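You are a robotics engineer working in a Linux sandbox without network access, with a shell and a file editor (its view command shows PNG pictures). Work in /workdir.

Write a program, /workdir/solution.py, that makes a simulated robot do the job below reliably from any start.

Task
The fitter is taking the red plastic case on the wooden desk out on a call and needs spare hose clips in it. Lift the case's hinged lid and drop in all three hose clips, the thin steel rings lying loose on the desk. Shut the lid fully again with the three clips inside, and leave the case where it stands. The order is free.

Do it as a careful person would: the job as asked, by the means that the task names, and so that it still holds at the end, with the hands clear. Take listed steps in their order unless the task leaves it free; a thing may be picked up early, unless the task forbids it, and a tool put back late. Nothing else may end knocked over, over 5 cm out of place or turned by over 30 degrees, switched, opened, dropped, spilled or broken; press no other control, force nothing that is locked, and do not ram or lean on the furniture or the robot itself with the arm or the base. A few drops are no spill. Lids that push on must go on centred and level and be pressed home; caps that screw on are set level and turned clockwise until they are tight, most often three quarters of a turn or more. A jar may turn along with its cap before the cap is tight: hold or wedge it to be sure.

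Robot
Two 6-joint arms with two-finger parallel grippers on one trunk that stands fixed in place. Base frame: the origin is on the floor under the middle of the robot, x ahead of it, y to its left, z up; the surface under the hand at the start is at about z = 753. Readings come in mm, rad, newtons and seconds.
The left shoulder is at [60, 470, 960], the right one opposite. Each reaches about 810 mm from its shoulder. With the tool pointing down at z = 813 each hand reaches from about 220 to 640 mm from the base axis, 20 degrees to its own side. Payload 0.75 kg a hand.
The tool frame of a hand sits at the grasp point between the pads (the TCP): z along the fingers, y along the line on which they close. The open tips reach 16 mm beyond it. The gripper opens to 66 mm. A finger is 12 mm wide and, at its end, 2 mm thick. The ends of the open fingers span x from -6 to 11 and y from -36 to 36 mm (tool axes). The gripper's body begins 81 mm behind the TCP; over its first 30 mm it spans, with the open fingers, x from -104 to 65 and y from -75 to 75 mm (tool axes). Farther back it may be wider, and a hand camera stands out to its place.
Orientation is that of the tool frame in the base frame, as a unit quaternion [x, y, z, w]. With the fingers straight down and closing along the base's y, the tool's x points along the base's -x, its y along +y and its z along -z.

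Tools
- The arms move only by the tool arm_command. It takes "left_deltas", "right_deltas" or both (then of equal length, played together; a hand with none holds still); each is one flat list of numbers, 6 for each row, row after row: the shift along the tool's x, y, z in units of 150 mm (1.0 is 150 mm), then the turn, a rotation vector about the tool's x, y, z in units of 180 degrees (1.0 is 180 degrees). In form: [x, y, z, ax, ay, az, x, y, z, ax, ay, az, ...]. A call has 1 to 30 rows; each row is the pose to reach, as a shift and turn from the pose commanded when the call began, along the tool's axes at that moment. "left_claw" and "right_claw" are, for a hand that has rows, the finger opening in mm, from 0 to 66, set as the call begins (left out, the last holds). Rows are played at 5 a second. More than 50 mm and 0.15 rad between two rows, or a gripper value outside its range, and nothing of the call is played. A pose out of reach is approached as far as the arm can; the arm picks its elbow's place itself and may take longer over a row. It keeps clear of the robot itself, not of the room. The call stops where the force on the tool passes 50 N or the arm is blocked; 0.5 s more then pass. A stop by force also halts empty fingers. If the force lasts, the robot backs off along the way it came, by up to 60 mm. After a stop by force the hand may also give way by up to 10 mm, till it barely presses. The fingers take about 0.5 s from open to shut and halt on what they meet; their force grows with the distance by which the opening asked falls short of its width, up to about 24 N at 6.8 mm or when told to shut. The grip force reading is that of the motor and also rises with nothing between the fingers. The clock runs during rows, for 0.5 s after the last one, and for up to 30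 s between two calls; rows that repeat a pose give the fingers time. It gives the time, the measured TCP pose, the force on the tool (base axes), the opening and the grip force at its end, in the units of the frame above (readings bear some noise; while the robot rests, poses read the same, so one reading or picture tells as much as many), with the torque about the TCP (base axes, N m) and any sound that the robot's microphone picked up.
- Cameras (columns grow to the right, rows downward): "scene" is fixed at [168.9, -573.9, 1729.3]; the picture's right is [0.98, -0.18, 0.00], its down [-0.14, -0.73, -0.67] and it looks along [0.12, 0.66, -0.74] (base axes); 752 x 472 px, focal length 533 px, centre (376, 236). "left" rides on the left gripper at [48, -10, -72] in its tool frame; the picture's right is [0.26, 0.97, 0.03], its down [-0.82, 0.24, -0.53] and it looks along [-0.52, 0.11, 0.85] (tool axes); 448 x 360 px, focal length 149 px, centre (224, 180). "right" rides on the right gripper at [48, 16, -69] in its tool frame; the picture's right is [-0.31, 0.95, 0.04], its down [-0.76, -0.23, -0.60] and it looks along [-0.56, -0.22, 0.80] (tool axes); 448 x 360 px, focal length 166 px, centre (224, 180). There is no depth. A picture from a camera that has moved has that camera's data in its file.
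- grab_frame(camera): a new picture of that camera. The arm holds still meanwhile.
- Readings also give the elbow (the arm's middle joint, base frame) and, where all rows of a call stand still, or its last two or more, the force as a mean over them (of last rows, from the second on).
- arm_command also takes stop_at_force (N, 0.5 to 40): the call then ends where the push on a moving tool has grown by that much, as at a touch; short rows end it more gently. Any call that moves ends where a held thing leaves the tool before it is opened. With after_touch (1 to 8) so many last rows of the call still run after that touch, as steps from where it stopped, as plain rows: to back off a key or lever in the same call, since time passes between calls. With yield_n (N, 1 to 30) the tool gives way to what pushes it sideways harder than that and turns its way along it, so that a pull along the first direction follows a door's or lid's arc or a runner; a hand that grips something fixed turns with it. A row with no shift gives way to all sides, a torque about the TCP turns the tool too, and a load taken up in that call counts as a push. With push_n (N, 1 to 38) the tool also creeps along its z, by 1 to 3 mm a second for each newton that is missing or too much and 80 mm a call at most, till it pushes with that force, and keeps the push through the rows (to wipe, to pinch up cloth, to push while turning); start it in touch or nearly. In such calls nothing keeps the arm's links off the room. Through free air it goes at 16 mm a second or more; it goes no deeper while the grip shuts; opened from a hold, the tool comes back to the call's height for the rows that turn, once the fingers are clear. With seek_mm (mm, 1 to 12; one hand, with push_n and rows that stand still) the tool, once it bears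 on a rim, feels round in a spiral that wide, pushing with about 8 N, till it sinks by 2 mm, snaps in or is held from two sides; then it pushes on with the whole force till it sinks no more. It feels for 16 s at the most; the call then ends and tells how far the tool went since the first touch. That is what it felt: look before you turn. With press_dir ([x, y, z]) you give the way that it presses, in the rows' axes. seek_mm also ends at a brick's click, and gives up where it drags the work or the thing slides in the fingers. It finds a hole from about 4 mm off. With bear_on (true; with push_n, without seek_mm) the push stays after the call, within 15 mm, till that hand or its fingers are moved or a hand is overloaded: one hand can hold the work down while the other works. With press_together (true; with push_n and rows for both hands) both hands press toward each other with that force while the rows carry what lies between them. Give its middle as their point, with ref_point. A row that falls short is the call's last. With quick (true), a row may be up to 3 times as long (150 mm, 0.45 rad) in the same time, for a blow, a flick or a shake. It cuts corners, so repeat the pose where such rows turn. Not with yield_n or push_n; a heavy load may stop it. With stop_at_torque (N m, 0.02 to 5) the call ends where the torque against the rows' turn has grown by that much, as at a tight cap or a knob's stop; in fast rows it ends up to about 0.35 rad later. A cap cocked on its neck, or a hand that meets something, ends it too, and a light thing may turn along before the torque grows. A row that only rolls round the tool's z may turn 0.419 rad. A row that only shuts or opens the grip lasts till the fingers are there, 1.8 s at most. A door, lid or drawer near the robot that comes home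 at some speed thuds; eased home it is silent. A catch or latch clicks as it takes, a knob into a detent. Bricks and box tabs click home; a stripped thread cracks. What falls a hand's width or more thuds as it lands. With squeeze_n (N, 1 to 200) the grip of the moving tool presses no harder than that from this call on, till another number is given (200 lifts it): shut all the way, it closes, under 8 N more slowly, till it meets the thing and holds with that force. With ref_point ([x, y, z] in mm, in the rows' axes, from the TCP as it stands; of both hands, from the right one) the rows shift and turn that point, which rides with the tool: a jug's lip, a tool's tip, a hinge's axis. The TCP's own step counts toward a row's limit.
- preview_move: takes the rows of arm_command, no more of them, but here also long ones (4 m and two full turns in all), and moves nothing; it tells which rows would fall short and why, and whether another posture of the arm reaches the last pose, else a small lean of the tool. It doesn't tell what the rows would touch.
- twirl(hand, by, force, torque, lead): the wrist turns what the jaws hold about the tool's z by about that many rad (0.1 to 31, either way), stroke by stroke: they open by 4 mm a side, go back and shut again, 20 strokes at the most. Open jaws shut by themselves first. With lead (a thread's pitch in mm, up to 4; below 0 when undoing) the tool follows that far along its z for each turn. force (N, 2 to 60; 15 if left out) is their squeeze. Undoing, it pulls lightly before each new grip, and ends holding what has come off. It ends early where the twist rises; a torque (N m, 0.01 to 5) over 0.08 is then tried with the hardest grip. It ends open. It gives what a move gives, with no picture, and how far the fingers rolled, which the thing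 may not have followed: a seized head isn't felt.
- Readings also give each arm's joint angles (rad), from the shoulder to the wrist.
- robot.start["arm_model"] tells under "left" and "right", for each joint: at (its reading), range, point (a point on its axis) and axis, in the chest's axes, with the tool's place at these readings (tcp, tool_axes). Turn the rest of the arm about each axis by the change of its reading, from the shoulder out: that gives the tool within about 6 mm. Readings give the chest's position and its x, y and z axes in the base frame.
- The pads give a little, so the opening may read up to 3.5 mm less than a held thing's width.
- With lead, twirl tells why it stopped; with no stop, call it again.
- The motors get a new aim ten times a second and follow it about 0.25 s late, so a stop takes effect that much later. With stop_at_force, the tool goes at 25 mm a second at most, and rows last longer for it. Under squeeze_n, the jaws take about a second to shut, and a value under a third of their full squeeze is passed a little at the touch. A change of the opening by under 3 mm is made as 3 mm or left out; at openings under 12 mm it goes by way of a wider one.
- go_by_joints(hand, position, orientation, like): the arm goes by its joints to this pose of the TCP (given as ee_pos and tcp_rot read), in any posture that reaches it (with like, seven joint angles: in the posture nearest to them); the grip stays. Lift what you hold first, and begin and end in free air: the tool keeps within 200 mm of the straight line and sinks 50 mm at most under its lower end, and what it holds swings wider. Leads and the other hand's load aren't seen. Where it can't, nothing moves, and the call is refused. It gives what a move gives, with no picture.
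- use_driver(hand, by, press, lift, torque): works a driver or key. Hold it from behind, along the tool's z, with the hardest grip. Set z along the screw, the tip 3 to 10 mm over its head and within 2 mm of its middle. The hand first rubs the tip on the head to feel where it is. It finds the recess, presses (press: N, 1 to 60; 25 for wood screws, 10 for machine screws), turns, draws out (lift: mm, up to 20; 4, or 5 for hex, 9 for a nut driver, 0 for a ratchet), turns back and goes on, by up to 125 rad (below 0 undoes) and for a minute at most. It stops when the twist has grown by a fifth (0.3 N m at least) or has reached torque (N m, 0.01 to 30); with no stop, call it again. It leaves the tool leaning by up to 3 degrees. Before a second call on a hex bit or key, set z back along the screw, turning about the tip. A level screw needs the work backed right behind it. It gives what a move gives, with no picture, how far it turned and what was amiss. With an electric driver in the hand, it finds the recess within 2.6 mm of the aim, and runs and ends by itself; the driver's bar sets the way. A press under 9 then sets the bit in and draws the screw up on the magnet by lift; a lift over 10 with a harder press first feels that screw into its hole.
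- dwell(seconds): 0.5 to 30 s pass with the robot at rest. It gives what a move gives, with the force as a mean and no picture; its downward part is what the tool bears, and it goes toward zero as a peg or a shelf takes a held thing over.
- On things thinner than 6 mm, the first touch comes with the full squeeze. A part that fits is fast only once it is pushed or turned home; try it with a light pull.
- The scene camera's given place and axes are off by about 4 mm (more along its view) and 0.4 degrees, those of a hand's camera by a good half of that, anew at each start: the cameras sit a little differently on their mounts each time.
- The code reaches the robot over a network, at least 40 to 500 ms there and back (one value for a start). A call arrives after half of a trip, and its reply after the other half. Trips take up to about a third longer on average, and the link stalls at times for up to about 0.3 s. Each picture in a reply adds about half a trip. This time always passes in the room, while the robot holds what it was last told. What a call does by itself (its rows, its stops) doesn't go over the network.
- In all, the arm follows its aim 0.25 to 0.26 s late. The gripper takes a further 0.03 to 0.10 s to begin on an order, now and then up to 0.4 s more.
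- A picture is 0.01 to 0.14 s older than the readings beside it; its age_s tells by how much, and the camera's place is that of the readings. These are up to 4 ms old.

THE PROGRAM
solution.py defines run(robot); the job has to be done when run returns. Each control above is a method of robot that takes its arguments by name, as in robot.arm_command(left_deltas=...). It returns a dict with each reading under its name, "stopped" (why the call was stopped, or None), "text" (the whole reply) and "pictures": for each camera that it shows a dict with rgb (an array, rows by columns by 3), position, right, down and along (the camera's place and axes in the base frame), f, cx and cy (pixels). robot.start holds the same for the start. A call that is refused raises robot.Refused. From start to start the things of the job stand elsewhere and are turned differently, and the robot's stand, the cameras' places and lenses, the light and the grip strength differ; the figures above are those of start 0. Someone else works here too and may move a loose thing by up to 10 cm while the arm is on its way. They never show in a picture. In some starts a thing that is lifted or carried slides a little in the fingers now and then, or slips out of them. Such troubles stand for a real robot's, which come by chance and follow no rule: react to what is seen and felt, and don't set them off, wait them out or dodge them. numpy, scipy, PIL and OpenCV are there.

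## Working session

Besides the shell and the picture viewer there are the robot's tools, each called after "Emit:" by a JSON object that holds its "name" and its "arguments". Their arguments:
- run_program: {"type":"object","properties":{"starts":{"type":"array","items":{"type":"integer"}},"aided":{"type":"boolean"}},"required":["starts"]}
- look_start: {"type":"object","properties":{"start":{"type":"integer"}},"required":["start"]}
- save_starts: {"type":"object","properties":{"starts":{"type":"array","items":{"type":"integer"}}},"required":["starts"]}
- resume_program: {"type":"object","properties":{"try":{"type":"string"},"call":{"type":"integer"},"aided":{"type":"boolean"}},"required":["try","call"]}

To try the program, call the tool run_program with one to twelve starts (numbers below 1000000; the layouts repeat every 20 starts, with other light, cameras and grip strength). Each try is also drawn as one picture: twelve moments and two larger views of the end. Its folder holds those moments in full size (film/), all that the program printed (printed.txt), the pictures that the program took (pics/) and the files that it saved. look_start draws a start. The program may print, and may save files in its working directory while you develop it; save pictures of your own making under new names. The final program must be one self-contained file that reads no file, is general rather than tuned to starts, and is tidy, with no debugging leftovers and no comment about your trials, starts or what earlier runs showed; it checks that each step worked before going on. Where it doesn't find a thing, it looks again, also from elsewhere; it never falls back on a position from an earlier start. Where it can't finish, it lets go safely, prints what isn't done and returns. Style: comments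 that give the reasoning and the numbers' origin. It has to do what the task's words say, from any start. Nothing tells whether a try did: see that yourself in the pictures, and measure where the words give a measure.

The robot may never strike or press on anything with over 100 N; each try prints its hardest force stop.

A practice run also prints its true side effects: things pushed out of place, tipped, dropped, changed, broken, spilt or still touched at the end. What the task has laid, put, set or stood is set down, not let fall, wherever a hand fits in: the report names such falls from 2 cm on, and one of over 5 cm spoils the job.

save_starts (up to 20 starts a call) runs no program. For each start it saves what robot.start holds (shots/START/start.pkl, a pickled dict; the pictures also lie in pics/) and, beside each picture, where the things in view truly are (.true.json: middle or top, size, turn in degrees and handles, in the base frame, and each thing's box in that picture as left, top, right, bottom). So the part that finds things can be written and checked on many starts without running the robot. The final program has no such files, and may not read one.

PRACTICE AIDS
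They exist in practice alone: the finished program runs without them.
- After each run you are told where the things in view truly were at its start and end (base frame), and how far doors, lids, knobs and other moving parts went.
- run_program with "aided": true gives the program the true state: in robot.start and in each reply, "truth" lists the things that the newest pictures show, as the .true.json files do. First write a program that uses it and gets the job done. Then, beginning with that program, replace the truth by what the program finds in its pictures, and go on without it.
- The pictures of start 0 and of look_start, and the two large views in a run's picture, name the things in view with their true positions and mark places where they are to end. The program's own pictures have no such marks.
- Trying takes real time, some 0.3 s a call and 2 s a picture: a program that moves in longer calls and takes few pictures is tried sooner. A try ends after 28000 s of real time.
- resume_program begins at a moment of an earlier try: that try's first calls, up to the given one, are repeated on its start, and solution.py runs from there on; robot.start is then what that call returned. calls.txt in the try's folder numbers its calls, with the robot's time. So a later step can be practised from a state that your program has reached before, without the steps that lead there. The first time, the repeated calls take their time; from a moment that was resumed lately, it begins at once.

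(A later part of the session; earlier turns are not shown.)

```bash
cd /workdir && cat src/g_clip.py; ls runs | tail -20
```

```text
# ---------------------------------------------------------------- moving the clips

LOOK_HEIGHTS = (140, 70, 26)    # of the fingertips, on the way down to a clip
RELEASE = 20.0                  # opening that lets a ring's wall go
FLOOR = 5.0                     # thickness of the case's floor


class Pinch:
    """A grip on a ring's wall, one finger inside and one outside.  Unlike a grip across the ring it
    leaves the same 15 mm of play for every size, and it works from any direction."""

    def __init__(self, arm, R, side):
        self.arm, self.R, self.side = arm, R, side
        self.outward = side * R[:, 1]

    def opening(self, ring):
        return min(2 * ring.radius, 34)

    def pose(self, ring, height=0.0):
        """With the fingertips `height` over the desk.  The last stretch follows the camera's line of
        sight to the fingertips, so that a wrong range to the ring does not put them beside it."""
        slope = (self.R @ (TIP - CAMERA))[:2] / (self.R @ (TIP - CAMERA))[2]
        slope *= min(1, 0.6 / (np.linalg.norm(slope) + 1e-9))
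        near = min(height, LOOK_HEIGHTS[-1])
        tip = ring.centre + ring.radius * self.outward + [*(slope * (near - CLIP_HEIGHT / 2)), near - CLIP_HEIGHT]
        return tip - self.R @ TIP + (height - near) * self.R[:, 2] / self.R[2, 2], self.R

    def held(self, ring):
        """The lower rim of the gripped ring, in the tool frame."""
        return (ring.centre + ring.radius * COMPASS - CLIP_HEIGHT * UP - self.pose(ring)[0]) @ self.R

    def room(self, ring, others, case):
        p, R = self.pose(ring)
        if not self.arm.can_take(p + 12 * unit(p - self.arm.shoulder), R):      # reach for later corrections
            return -np.inf
        fingers = p + finger_points(self.opening(ring)) @ R.T
        spread = self.pose(ring, LOOK_HEIGHTS[-1])[0] + finger_points(66) @ R.T
        tip = p + R @ TIP + self.opening(ring) / 2 * self.outward
        top = self.pose(ring, LOOK_HEIGHTS[0])
        return min(path_room(self.arm, [(p, R), top], case),
                   *[air(self.arm, *pose, case) for pose in self.arm.way_to_rest(*top)[:4]],
                   base_distance(np.vstack([fingers, spread]), case) + 12,
                   *[max(np.linalg.norm((tip - other.centre)[:2]) - other.radius, 4) for other in others])


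def plan_pinch(arms, ring, others, case, misses):
    """The pinch with enough room that leans and turns the hand least; after a miss, another one."""
    plans = []
    for arm, twist, lean, side in itertools.product(arms, range(-135, 136, 15), range(-28, 43, 7), (-1, 1)):
        yaw = arm.bearing(ring.centre) + rad(twist)
        cost = 0.4 * abs(lean) + 0.06 * abs(twist - (0, 60, -60)[misses % 3])
        plans.append((cost, Pinch(arm, tool_frame(yaw, rad(lean), yaw), side)))
    return best_plan(plans, lambda pinch: pinch.room(ring, others, case), 3, "a clip is out of reach")


def plan_drop(pinch, ring, case):
    """Poses that take a held ring from its place on the desk to just over the case's floor.

    The dies in the case stand in rows at x = -0.31, 0 and 0.31 of its length.  The lane between the
    first two rows is free, and the open lid does not overhang it.  A small ring goes to the end of
    the lane, which leaves the middle to the larger ones.
    """
    arm, held = pinch.arm, pinch.held(ring)
    spot = case.base([-0.155, arm.side * (0.22 if ring.radius < 17.5 else 0.08), 0])
    outward = arm.bearing(spot)
    start = pinch.pose(ring, case.RIM * case.length + 35)
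    plans = []
    for lean, twist, swing in itertools.product(range(0, 43, 6), range(-150, 151, 15), (-25, 0, 25)):
        R = tool_frame(outward + rad(swing), rad(lean), outward + rad(twist))
        change, rim = R @ pinch.R.T, held @ R.T
        cost = np.degrees(0.3 * np.arccos(min(change[2, 2], 1)) + 0.04 * np.linalg.norm(rotvec(change)))
        on_desk = spot - [*rim[:, :2].mean(0), rim[:, 2].min()]
        over = on_desk + (case.RIM * case.length + 28) * UP
        if arm.can_take(over + 8 * heading(outward), R):
            # The ring's lowest point stops a little short of the floor, which allows for the hand's error.
            plans += [(cost + aside / 100 + (short - 8) / 2,
                       [start, (over + aside * arm.side * case.axes[:, 1], R), (over, R),
                        (on_desk + (FLOOR + short) * UP, R)]) for aside in (0, 110, 200) for short in (8, 16)]

    def room(path):
        p, R = path[-1]
        inside = min(wall_distance(p + finger_points(RELEASE) @ R.T, case) + 15, clearance(arm, p, R, case) + 10)
        return inside if inside < 15 else min(inside, path_room(arm, path[:3], case))

    return best_plan(plans, room, 15, "the inside of the case is out of reach")


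def look_again(pinch, ring, height, reach):
    """The same ring as the hand's camera sees it from this height."""
    arm = pinch.arm
    arm.go([pinch.pose(ring, height)], claw=66, step=20)
    seen = [r for r in find_rings(arm.look(), ring.centre, (reach, reach), 0.42) if 0.8 < r.radius / ring.radius < 1.25]
    if not seen:
        raise GiveUp("a clip is no longer where it was seen")
    return min(seen, key=lambda r: np.linalg.norm(r.centre - ring.centre))


def close_in(arms, ring, others, case, misses):
    """Come down on a ring in stages.  Returns the pinch, and the ring where the hand's own camera
    puts it, so that the error of the hand's readings cancels out."""
    for _ in range(2):
        pinch, expected = plan_pinch(arms, ring, others, case, misses), ring.centre
        pinch.arm.jump(*pinch.pose(ring, LOOK_HEIGHTS[0] + 30))
        ring = look_again(pinch, ring, LOOK_HEIGHTS[0], 55)
        if np.linalg.norm(ring.centre - expected) < 25 or pinch.room(ring, others, case) > 15:
            break
        pinch.arm.jump(*pinch.arm.rest)     # it has been moved to where this pinch does not fit
    else:
        raise GiveUp("a clip does not stay where it was seen")
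    first = ring
    for height in LOOK_HEIGHTS[1:]:
        ring = look_again(pinch, ring, height, 16).ranged(first)
    return pinch, ring


def check_hold(arm):
    """Empty jaws shut to 0 mm, on a clip's curved wall to about 3, on its screw to about 10."""
    if not 1.0 < arm.opening < 16:
        raise GiveUp("the fingers have lost the clip")


def pick_up(pinch, ring):
    """Feel down to the desk in small steps, since the arm is as stiff as 4 N/mm near its shoulder."""
    arm = pinch.arm
    arm.grip(pinch.opening(ring))
    arm.go([pinch.pose(ring, 7)], step=5)
    touch = min(arm.force[2], 9) + 5        # friction alone reads 5 to 9 N on the way down
    for _ in range(8):
        if arm.force[2] < touch:
            arm.push([pinch.pose(ring, 0)[0] - pinch.pose(ring, 2.5)[0]], 3)
    arm.move([(arm.p + UP, arm.R)])         # pads that bear on the desk would not slide shut
    arm.grip(0)
    check_hold(arm)


def put_in(arm, path, case):
    """Carry the clip low over the case's wall and let it go just above the floor."""
    *way, over, (p, R) = path
    arm.go([*way, over], step=20)
    check_hold(arm)
    sure = sight_dies(arm, arm.look(), case)
    arm.go([over, (p if sure else p + 15 * UP, R)], step=12)
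    check_hold(arm)
    arm.grip(RELEASE)
    arm.go([over], step=15)


def hover(arm, spot, case):
    """Hold the hand's camera about 25 cm from a spot, with the spot in the clear part of its picture."""
    def room(pose):
        return min(clearance(arm, *pose, case), *[air(arm, *way, case) for way in [pose, *arm.way_to_rest(*pose)]])

    outward, plans = arm.bearing(spot), []
    for lean, twist in itertools.product(range(-20, 51, 10), range(-90, 91, 30)):
        R = tool_frame(outward, rad(lean), outward + rad(twist))
        plans.append((0.3 * abs(lean) + 0.05 * abs(twist), (spot - R @ [10, 0, 185], R)))
    arm.jump(*best_plan(plans, room, 15, "no place to look from"))


def search_desk(arms, case, ignored):
    """The clips on the desk, by the scene camera or, if that shows none, by the hands' cameras."""
    def on_desk(view, middle, reach):
        return [ring for ring in find_rings(view, middle, reach)
                if base_distance(ring.centre[None], case) > 5 and 230 < ring.centre[0] < 770 and not ignored(ring)]

    middle = np.array([500, case.origin[1], case.desk + CLIP_HEIGHT])
    rings = on_desk(scene_view(arms), middle, (270, 600))
    for aside, ahead, arm in itertools.product((230, 430), (-130, 70), arms):
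        if rings:
            break
        spot = middle + [ahead, arm.side * aside, 0]
        with contextlib.suppress(GiveUp):
            hover(arm, spot, case)
            rings = on_desk(arm.look(), spot, (220, 220))
            arm.jump(*arm.rest)
    return rings


def count_inside(arms, case):
    """How many clips a hand's camera sees in the case; the other one looks if that is under three."""
    most = 0
    for arm in arms:
        if most < 3:
            with contextlib.suppress(GiveUp):
                hover(arm, case.base([-0.155, 0, 0]), case)
                view = arm.look()
                sight_dies(arm, view, case)
                rings = find_rings(view.moved(arm.error), case.origin + (FLOOR + CLIP_HEIGHT) * UP,
                                   (0.55 * case.length, 0.45 * case.length))
                most = max(most, sum(wall_distance(ring.centre[None], case) > 0 for ring in rings))
                retreat(arm, case)
    return most


def stow_clips(arms, case):
    """Move clips from the desk into the open case till there are three.  Returns the case and their number."""
    inside, missed = 0, []

    def misses(ring):
        return sum(np.linalg.norm(ring.centre - place) < 30 for place in missed)

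    for attempt in range(1, 15):
        rings = sorted(search_desk(arms, case, lambda ring: misses(ring) >= 3), key=misses)
        if not rings:
            return case, max(inside, count_inside(arms, case))
        try:
            pinch, ring = close_in(arms, rings[0], rings[1:], case, misses(rings[0]))
            path = plan_drop(pinch, ring, case)
            pick_up(pinch, ring)
            put_in(pinch.arm, path, case)
            retreat(pinch.arm, case)
        except GiveUp as trouble:
            print(f"{trouble}; looking again")
            missed.append(rings[0].centre)
            case = start_over(arms, case, RELEASE)
        # The count goes by sight: a clip that slipped out of the fingers may have fallen in or out.
        if attempt >= 3:
            inside = count_inside(arms, case)
            if inside >= 3:
                break
    return case, inside


019_start13
019_start21
020_start21
021_start13
021_start21
022_start0
022_start10
022_start12
022_start16
022_start3
022_start4
023_start0
023_start3
027_start101
027_start115
027_start3
028_start105
028_start109
028_start115
028_start3
```

```bash
cd /workdir && for s in 3 115 105 109; do echo == $s; ls runs/028_start$s; grep -v ">>" runs/028_start$s/printed.txt | head -20; cat runs/028_start$s/notes.txt | cut -c1-170; done | head -230
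```

```text
== 3
calls.txt
film
film.png
log.pkl
notes.txt
pics
printed.txt
solution.py
The three clips are in the case and its lid is shut.
8 l 0.84 a9.4 err [ 2.1  2.5 -9.1] [2.6 4.6 1.4] F [ 2. -1.  5.] [-2. -1. -2.]
10 l 0.90 a9.7 err [ 2.1  2.9 -7.8] [2.8 5.5 0.3] F [-9.  4.  7.] [-2.  0. -2.]
12 l 0.86 a10.0 err [ 2.7  3.4 -6.7] [2.7 5.8 0.1] F [-8.  5.  6.] [-1. -1. -2.]
17 l 0.82 a55.4 err [13.5  4.8 -4. ] [2.6 5.  2.3] F [20. -3. -2.] [-2. -1. -2.]
20 follow 0.91 [ 5.  -1.1 -0.  -0.8 -0.  -2.8]
21 rings [ 615. -175.] r26 0.51;
24 ring 140 [ 607.2 -172.3  760.9] [-7.9  2.8  0. ] r26.9/25.8 sc0.92
26 ring 70 [ 607.3 -173.9  760.9] [ 0.2 -1.6  0. ] r27.6/26.9 sc0.87
28 ring 26 [ 601.4 -176.7  770. ] [-0.5 -0.9  0. ] r25.6/25.6 sc0.87
38 dies 0.82 [ 14.9  -0.9 -11.1] [-1.2 -0.2  2.9]
45 rings [466.  18.] r26 0.62;
47 rings [ 447. -263.] r16 0.88;
51 ring 140 [ 451.9 -259.5  760.9] [5.3 3.  0. ] r15.9/15.9 sc0.95
53 ring 70 [ 451.1 -260.3  760.9] [-0.8 -0.7  0. ] r16.2/15.9 sc0.95
55 ring 26 [ 448.4 -262.5  768.2] [-0.5 -1.2  0. ] r15.4/15.3 sc0.93
66 dies 0.96 [13.2 -0.6 -8.1] [-2.5 -0.7  3.2]
73 rings
75 rings
78 rings [538. 292.] r20 0.80;
82 ring 140 [541.1 298.5 760.9] [2.9 6.8 0. ] r20.8/20.2 sc0.88
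84 ring 70 [544.8 299.4 760.9] [3.6 0.9 0. ] r20.9/20.8 sc0.94
86 ring 26 [546.  300.1 763.1] [2.3 1.  0. ] r20.8/20.6 sc0.90
97 dies 0.85 [ 8.  -1.3 -6.6] [ 0.  -1.7  2.7]
105 dies 0.94 [ 15.6   1.2 -10.4] [-2.2 -0.3  2.8]
105 rings [464.  76.] r20 0.92; [462.  25.] r25 0.82; [463. -15.] r16 0.57;
110 l 0.79 a52.6 err [ 3.6  7.5 -3.2] [2.  2.3 2.8] F [ 1. -1. -8.] [-0.  1. -9.]
112 l 0.74 a52.7 err [3.1 6.2 0.8] [2.3 1.6 2.5] F [-14.   4.   0.] [-0.  0. -9.]
114 l 0.79 a55.1 err [16.4  1.3 -1. ] [3.  3.8 1.7] F [2. 2. 6.] [ 0.  1. -9.]
118 l 0.99 a13.3 err [ 2.7  2.4 -8.1] [3.2 5.2 0.3] F [ 4. -0.  7.] [ 1.  1. -9.]
124 l 1.00 a4.7 err [  6.8  -2.6 -13.1] [-0.3 -3.4  3.8] F [ 18. -20.   5.] [ 1.  1. -9.]
138 l 0.92 a0.0 err [ -6.1   8.5 -14.4] [2.2 4.  0.3] F [ 2. -0.  5.] [ 1.  0. -8.]
== 115
calls.txt
film
film.png
log.pkl
notes.txt
pics
printed.txt
solution.py
a clip is no longer where it was seen; looking again
a clip is no longer where it was seen; looking again
a clip is no longer where it was seen; looking again
The three clips are in the case and its lid is shut.
8 l 0.92 a6.0 err [-6.6  0.3 -8.1] [2.3 1.6 0. ] F [2. 0. 5.] [13.  2. 11.]
10 l 0.88 a5.2 err [-10.1  -4.4 -11.9] [2.9 1.2 0. ] F [-10.   2.   7.] [11.  2. 10.]
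12 l 0.87 a5.3 err [-10.   -4.2 -11.7] [ 3.   1.3 -0. ] F [-10.   4.   7.] [12.  2. 10.]
17 l 0.83 a52.8 err [-17.9  10.9 -12.7] [-1.7 -1.3  6.6] F [ 9. -2. -3.] [11.  2. 10.]
20 follow 0.83 [-0.1  0.4 -0.   0.2 -0.   2.9]
21 rings [312. 342.] r20 0.76; [ 544. -332.] r25 0.55; [ 675. -182.] r12 0.55;
24 ring 140 [306.2 347.2 761.1] [-5.5  4.7  0. ] r19.4/19.7 sc0.88
26 ring 70 [309.7 347.5 761.1] [3.5 0.3 0. ] r19.2/19.4 sc0.86
28 ring 26 [313.5 347.4 757.8] [ 2.3 -0.2  0. ] r19.6/19.7 sc0.83
34 dies 0.80 [-2.1 -9.  -1.4] [-1.1 -2.9  0. ]
41 rings [455.  90.] r20 0.70; [ 544. -332.] r25 0.55; [ 675. -182.] r12 0.54;
44 ring 140 [ 545.2 -322.3  761.1] [1.  9.9 0. ] r24.6/24.8 sc0.92
46 ring 70 [ 544.3 -322.1  761.1] [-0.9  0.2  0. ] r24.7/24.6 sc0.92
48 ring 26 [ 543.7 -322.9  763.4] [ 0.1 -0.4  0. ] r24.3/24.3 sc0.90
57 dies 0.73 [ 1.1 -7.3 -4.6] [ 0.2 -0.1  2. ]
64 rings [455.  90.] r20 0.70; [456.  37.] r25 0.65; [ 675. -182.] r12 0.57;
71 follow 0.83 [-0.1 -0.  -0.  -0.  -0.  -0. ]
73 dies 0.96 [ 3.3 -6.9 -6.3] [-1.3 -0.6  2.8]
73 rings [454.  40.] r24 0.86; [453.  92.] r19 0.80;
77 dies 0.95 [-1.5 -8.4  0.6] [-1.7 -1.9 -0.3]
77 rings [454.  92.] r19 0.71; [455.  40.] r25 0.61;
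80 rings [455.  90.] r20 0.70; [456.  37.] r25 0.66; [ 675. -182.] r12 0.57;
87 follow 0.84 [ 0. -0. -0.  0. -0. -0.]
89 dies 0.94 [ 3.4 -7.2 -6. ] [-1.2 -0.6  2.8]
89 rings [455.  40.] r24 0.89; [453.  92.] r20 0.83;
93 dies 0.94 [-1.6 -8.4  0.6] [-1.7 -1.9 -0.2]
93 rings [454.  92.] r20 0.70; [455.  40.] r25 0.65;
96 rings [455.  90.] r20 0.70; [456.  37.] r25 0.65; [ 675. -182.] r12 0.57;
103 follow 0.86 [ 0.   0.1 -0.  -0.  -0.   0. ]
105 dies 0.95 [ 4.2 -7.  -5.5] [-1.5 -0.4  2.9]
105 rings [455.  40.] r24 0.90; [453.  92.] r19 0.86;
109 dies 0.93 [-1.7 -8.4  0.9] [-1.6 -1.8 -0.2]
109 rings [454.  92.] r20 0.67; [455.  40.] r25 0.61;
112 rings [455.  90.] r20 0.69; [456.  37.] r25 0.64; [ 675. -182.] r12 0.57;
114 rings [ 446. -247.] r15 0.75;
118 ring 140 [ 450.9 -243.   761.1] [4.6 3.6 0. ] r14.9/15.2 sc0.93
120 ring 70 [ 450.2 -243.1  761.1] [-0.7 -0.1  0. ] r15.0/14.9 sc0.93
122 ring 26 [ 449.8 -243.6  762.1] [-0.  -0.3  0. ] r15.1/14.9 sc0.94
133 dies 1.00 [ 3.1 -8.3 -4.2] [-1.7 -0.2  3.4]
141 dies 0.95 [ 3.6 -7.2 -5.9] [-1.3 -0.6  2.8]
141 rings [454.  39.] r24 0.87; [453.  92.] r20 0.85; [447.  -4.] r15 0.78;
146 l 0.79 a57.8 err [ 5.5 -1.8  8. ] [2.4 1.1 1.9] F [-16.   1.  -4.] [12.  2.  9.]
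148 l 0.77 a58.4 err [10.2 -4.4  7.2] [2.5 1.6 1.6] F [-22.   4.  -1.] [12.  1.  8.]
150 l 0.79 a59.6 err [15.6 -6.1  7.9] [2.8 2.3 1.4] F [25. -3. -0.] [12.  1.  9.]
154 l 0.92 a11.6 err [-8.1 -6.3  1.2] [5.3 1.9 0.1] F [ 5. -1.  5.] [12.  1.  9.]
160 l 1.00 a5.8 err [ 0.3 -9.2 -0.3] [-1.  -2.2  1.2] F [ 17. -18.   4.] [12.  0.  8.]
169 l 0.90 a0.0 err [ -9.8  -1.5 -10.9] [ 2.2  1.5 -0. ] F [-7.  0.  6.] [12.  1.  8.]
== 105
calls.txt
film
film.png
log.pkl
notes.txt
pics
printed.txt
solution.py
The three clips are in the case and its lid is shut.
8 l 0.93 a0.0 err [ -8.  -19.5   0.1] [ 2.5 -1.7 -3.2] F [-11.   0.   6.] [ 2. -1.  5.]
11 r 0.95 a0.0 err [ 2.4 -9.2  9.8] [ 0.3 -2.5  1. ] F [-11.   1.   7.] [-6. -8.  9.]
13 r 0.89 a0.0 err [ 2.4 -9.9 10.3] [ 0.3 -2.7  1. ] F [-11.   1.   7.] [ -6. -10.   7.]
15 r 0.89 a0.0 err [ 2.6 -9.  10.2] [ 0.3 -2.5  1.1] F [-11.   1.   6.] [ -7. -10.   8.]
21 l 0.94 a2.7 err [ -6.9 -20.4  -0.6] [ 3.  -1.9 -3.3] F [-11.   1.   7.] [ 10.  13. -19.]
23 l 0.94 a3.1 err [ -8.  -19.6   1.4] [ 2.8 -1.6 -3.5] F [-10.   4.   7.] [  9.  13. -18.]
25 l 0.94 a3.8 err [ -8.7 -19.4   1.1] [ 2.5 -1.8 -3.6] F [-11.   4.   7.] [  9.  12. -18.]
34 l 0.83 a52.5 err [-14.9  -9.4   1.1] [ 1.3 -2.6 -0. ] F [22.  0. -1.] [ 1.  1. -9.]
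37 follow 0.83 [ 4.5 -1.2 -0.  -0.6 -0.   0.3]
38 rings [ 637. -265.] r24 0.85; [381. 409.] r19 0.66; [ 390. -125.] r15 0.63; [645. 570.] r34 0.52;
41 ring 140 [ 638.6 -255.7  761.4] [1.4 9.6 0. ] r23.2/23.8 sc0.90
43 ring 70 [ 636.  -256.6  761.4] [-2.6 -0.9  0. ] r22.6/23.2 sc0.92
45 ring 26 [ 641.1 -253.6  750.6] [-1.2  0.1  0. ] r24.8/24.4 sc0.90
56 dies 0.85 [ -1.1 -12.6   3.6] [-0.8 -1.8  1.1]
63 rings [517.  66.] r23 0.79; [381. 409.] r19 0.66; [ 390. -125.] r15 0.63; [645. 570.] r34 0.53;
66 ring 140 [367.1 419.8 761.4] [-13.6  11.    0. ] r18.1/19.3 sc0.90
68 ring 70 [367.4 424.7 761.4] [0.3 4.9 0. ] r17.7/18.1 sc0.90
70 ring 26 [374.7 428.9 749.9] [2.5 2.5 0. ] r19.1/19.1 sc0.87
80 dies 0.80 [  0.2 -18.    9.1] [ 1.2 -2.6 -3.4]
87 rings [500. 117.] r19 0.82; [517.  66.] r23 0.76; [ 390. -125.] r15 0.63;
90 ring 140 [ 388.  -112.6  761.4] [-2.2 12.8  0. ] r13.9/14.5 sc0.93
92 ring 70 [ 385.9 -114.1  761.4] [-2.1 -1.6  0. ] r13.6/13.9 sc0.93
94 ring 26 [ 386.4 -113.3  755. ] [-1.2 -0.9  0. ] r14.3/14.3 sc0.84
107 dies 0.94 [  3.  -13.1   3.1] [-2.1 -1.2  1.7]
115 dies 0.93 [  5.3 -11.7   4.1] [-1.8 -0.6  2.1]
115 rings [503. 113.] r19 0.83; [519.  63.] r24 0.73; [518.  15.] r14 0.69;
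120 l 0.96 a50.6 err [-17.9  -3.   -2.9] [-0.4 -4.   0.2] F [ 1.  1. -7.] [11.  2.  7.]
122 l 0.65 a53.1 err [-11.6 -18.2  12.5] [ 2.8 -4.1 -1. ] F [-24.   3.  -4.] [11.  1.  7.]
124 l 0.79 a52.7 err [ -9.5 -16.7   6. ] [ 2.1 -3.2 -0.8] F [6. 1. 6.] [12.  1.  7.]
127 l 0.98 a14.7 err [ -6.3 -20.    2.7] [ 3.3 -1.2 -3.2] F [ 5. -0.  5.] [12.  2.  7.]
133 l 1.00 a4.1 err [ -3.9 -15.3  -6.9] [ 0.5 -4.5 -2.7] F [ 22. -20.   7.] [11.  1.  8.]
143 l 0.92 a0.0 err [ -7.3 -19.8  -0.8] [ 2.6 -1.8 -3.1] F [-11.   0.   6.] [11.  1.  8.]
== 109
calls.txt
film
film.png
log.pkl
notes.txt
pics
printed.txt
solution.py
The three clips are in the case and its lid is shut.
8 l 0.85 a0.0 err [16.3 15.9  1.6] [-1.9  1.7  3.9] F [-6. -1.  6.] [-2. -2. -0.]
11 r 0.96 a0.0 err [10.8 18.6 -1.4] [-1.1 -0.6  2.1] F [-7. -1.  6.] [-6. -8.  8.]
13 r 0.95 a0.0 err [10.9 17.6 -0.1] [-1.  -0.7  2.3] F [-7. -2.  7.] [-5. -7. 10.]
15 r 0.82 a0.0 err [10.6 17.6 -0.6] [-0.8 -0.7  2.2] F [-7. -2.  7.] [ -6. -10.   9.]
21 l 0.90 a0.0 err [27.2 18.1 -2.9] [-1.5  0.8  3.7] F [-7. -1.  7.] [ 10.  12. -24.]
23 l 0.97 a0.0 err [27.  18.2 -1.1] [-1.5  1.2  3.7] F [ 0.  2. -8.] [ 10.  12. -23.]
25 l 0.98 a0.0 err [27.1 19.1 -1.4] [-1.3  1.2  3.7] F [-6.  5.  4.] [ 10.  12. -23.]
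27 l 0.96 a0.0 err [28.4 22.7  2. ] [-1.   1.9  3.3] F [-8.  8. 11.] [  8.   5. -22.]
29 l 0.92 a0.0 err [27.2 20.  -6.1] [-0.4  1.1  3.4] F [-7.  4.  8.] [  6.   4. -20.]
32 l 0.92 a3.1 err [28.4 23.3  5.4] [-1.   2.8  3. ] F [-7.  7. 15.] [  6.   1. -21.]
34 l 0.93 a4.6 err [30.8 20.4  5.9] [-1.8  2.7  3.2] F [10. -4. -9.] [  4.   2. -15.]
36 l 0.95 a4.6 err [32.8 21.8  4.8] [-0.6  3.   2.9] F [-8.  0.  8.] [  3.   1. -15.]
38 l 0.95 a4.5 err [32.4 21.8  3.6] [-0.5  2.7  3. ] F [-7.  4.  8.] [  4.   2. -15.]
47 l 0.81 a55.2 err [38.7 18.1 12.2] [-2.   4.4  1.2] F [18. -2. -3.] [ 2.  1. -7.]
50 follow 0.80 [ 1.  -3.8  0.   1.2  0.  -2.6]
51 rings [445. 456.] r20 0.57;
54 ring 140 [428.8 458.7 761.2] [-16.    2.8   0. ] r18.8/19.7 sc0.88
56 ring 70 [426.8 452.8 761.2] [-2.1 -5.8  0. ] r18.5/18.8 sc0.92
58 ring 26 [430.7 451.2 753.7] [ 0.9 -2.9  0. ] r19.6/19.4 sc0.91
68 dies 0.81 [16.8  7.2  2.5] [-0.7  0.5  3.8]
75 rings [484. 138.] r19 0.76;
77 rings [ 525. -255.] r23 0.74; [ 467. -266.] r14 0.68;
81 ring 140 [ 541.2 -262.   761.2] [15.8 -6.9  0. ] r23.6/22.8 sc0.86
83 ring 70 [ 541.8 -265.4  761.2] [ 0.6 -3.4  0. ] r23.1/23.6 sc0.91
85 ring 26 [ 546.6 -264.7  750.3] [ 1.3 -1.3  0. ] r25.2/24.8 sc0.90
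96 dies 0.81 [16.5  9.3 -2.7] [-1.6 -1.2  1.3]
103 rings [483. 139.] r19 0.77; [489.  75.] r24 0.67;
105 rings [ 467. -266.] r14 0.77; [473.  70.] r18 0.55;
109 ring 140 [ 479.9 -272.9  761.2] [13.1 -6.7  0. ] r14.2/13.7 sc0.87
111 ring 70 [ 480.6 -276.4  761.2] [ 0.7 -3.5  0. ] r14.1/14.2 sc0.94
113 ring 26 [ 483.2 -277.4  754.6] [ 0.3 -1.9  0. ] r14.8/14.7 sc0.91
124 dies 0.75 [21.3 13.6  5.5] [-3.2 -0.3  1.6]
132 dies 0.90 [18.2 16.1  2.3] [-3.9 -1.4  0.8]
132 rings [492.  78.] r24 0.85; [486. 142.] r19 0.85; [509.  39.] r14 0.74; [641. 123.] r19 0.54;
137 l 0.77 a52.7 err [15.5  8.2 12.6] [-1.5  1.7  3.6] F [ 2. -1. -8.] [9. 1. 5.]
139 l 0.78 a54.9 err [26.7 12.6 15.5] [-1.7  3.1  3.2] F [-11.   2.   1.] [10.  1.  4.]
141 l 0.72 a55.3 err [31.2 15.5 20.3] [-1.7  3.2  2.3] F [19.  0. -2.] [10.  2.  4.]
145 l 0.98 a13.0 err [33.2 17.1  9.6] [-0.7  4.1  4. ] F [ 3. -1.  6.] [10.  1.  5.]
151 l 0.99 a3.1 err [ 12.3   7.9 -12.5] [-1.5 -1.1  2.9] F [ 16. -16.   3.] [10.  1.  4.]
163 l 0.82 a0.0 err [17.3 14.3  2.3] [-1.8  1.7  4.5] F [-7. -1.  6.] [10.  1.  4.]
```

View /workdir/runs/028_start115/film.png

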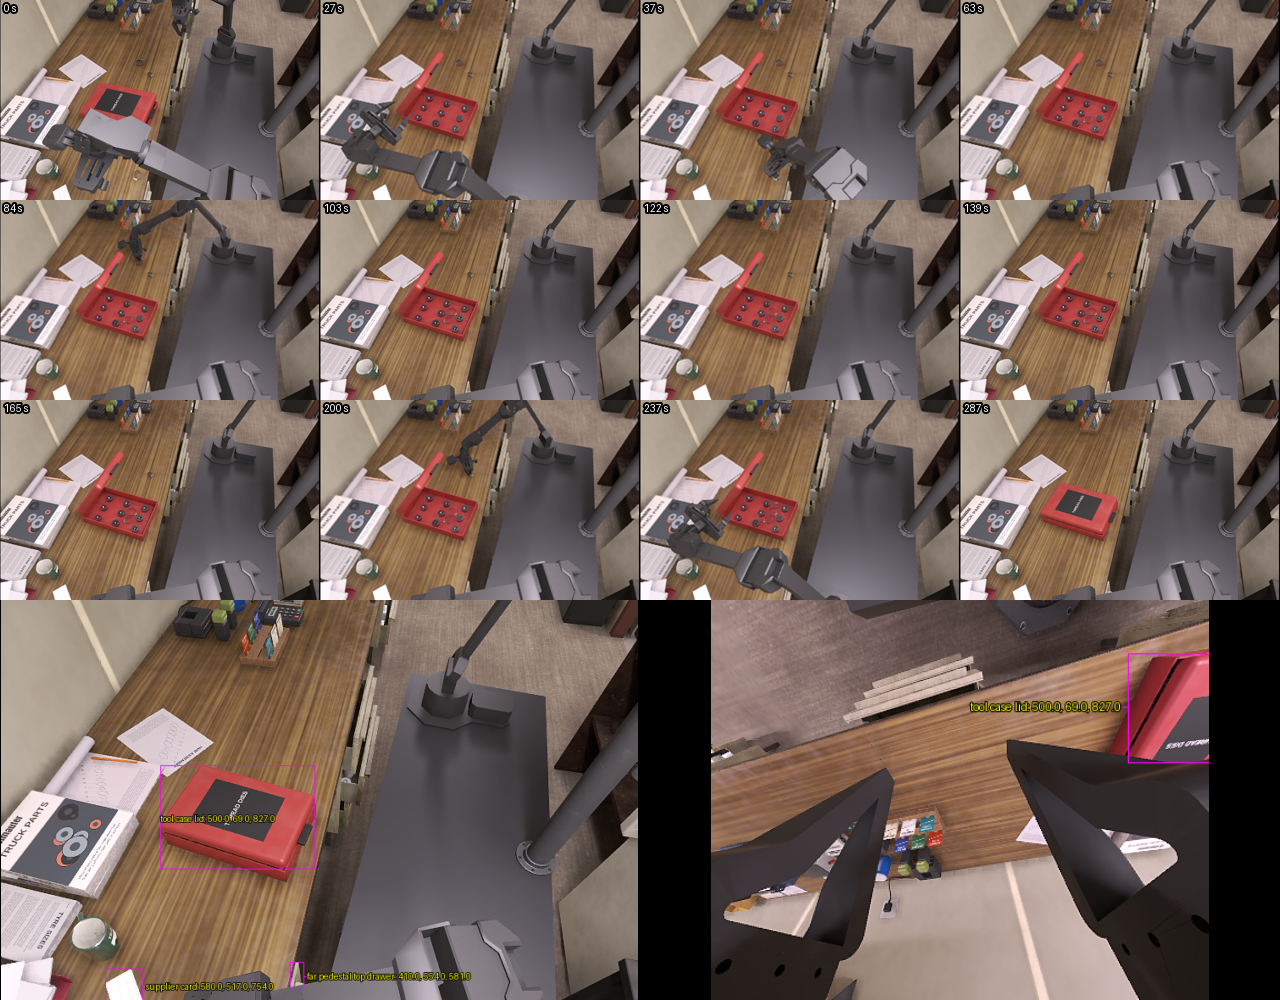

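```bash
cd /workdir && ls runs/028_start115/pics | grep png | tr '\n' ' '; cat dev/lib.py; cat dev/v.py; cat dev/lg.py; grep ">>" runs/028_start115/printed.txt | head -20
```

```text
000_left.png 000_right.png 000_scene.png 001_right.png 003_left.png 005_scene.png 008_left.png 011_left.png 013_left.png 019_left.png 023_scene.png 024_scene.png 027_left.png 030_left.png 032_left.png 040_left.png 049_scene.png 052_right.png 055_right.png 057_right.png 069_right.png 078_scene.png 081_right.png 086_scene.png 088_right.png 093_left.png 097_scene.png 100_right.png 105_scene.png 107_right.png 112_left.png 115_scene.png 118_right.png 123_scene.png 125_right.png 130_left.png 133_scene.png 135_right.png 139_right.png 142_right.png 144_right.png 157_right.png 166_right.png 172_left.png 174_left.png 176_left.png 181_left.png 188_left.png 198_left.png import sys
sys.path.insert(0,'/workdir/dev')
for f in __import__('glob').glob('/workdir/src/*.py').__class__(sorted(__import__('glob').glob('/workdir/src/*.py'))):
    exec(compile(open(f).read(),f,'exec'))
from tr import *
exec(open('/workdir/dev/lib.py').read())
s,vs=views(sys.argv[1]); idx=eval(sys.argv[2]) if len(sys.argv)>2 else range(len(vs))
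ims=[label(cv2.resize(np.asarray(vs[i][1]['rgb']),(448,360 if vs[i][0]!='scene' else 281),interpolation=cv2.INTER_AREA),f'{i} {vs[i][0]}') for i in idx if i<len(vs)]
grid(ims,4,'dev/m2.png')
import pickle,numpy as np,sys
np.set_printoptions(precision=1,suppress=True,linewidth=200)
r=sys.argv[1]; rng=eval(sys.argv[2]) if len(sys.argv)>2 else range(9999)
s,log=pickle.load(open(f'runs/{r}/log.pkl','rb'))
for i,(n,kw,x) in enumerate(log):
    if n in('arm_command','go_by_joints') and i+1 in rng:
        a='left' if 'left_deltas' in kw or kw.get('hand')=='left' else 'right'
        print(i+1,n[:3],a[0],x['time'],np.array(x[a+'_ee_pos']),'lead',x['aim'][0]-x[a+'_ee_pos'] if 'aim' in x else '','F',np.array(x[a+'_wrist_force']),kw.get(a+'_claw',''),x[a+'_opening'],x[a+'_gripper_force'],(x['stopped'] or '')[:90])
   >> 162 heard: click
```

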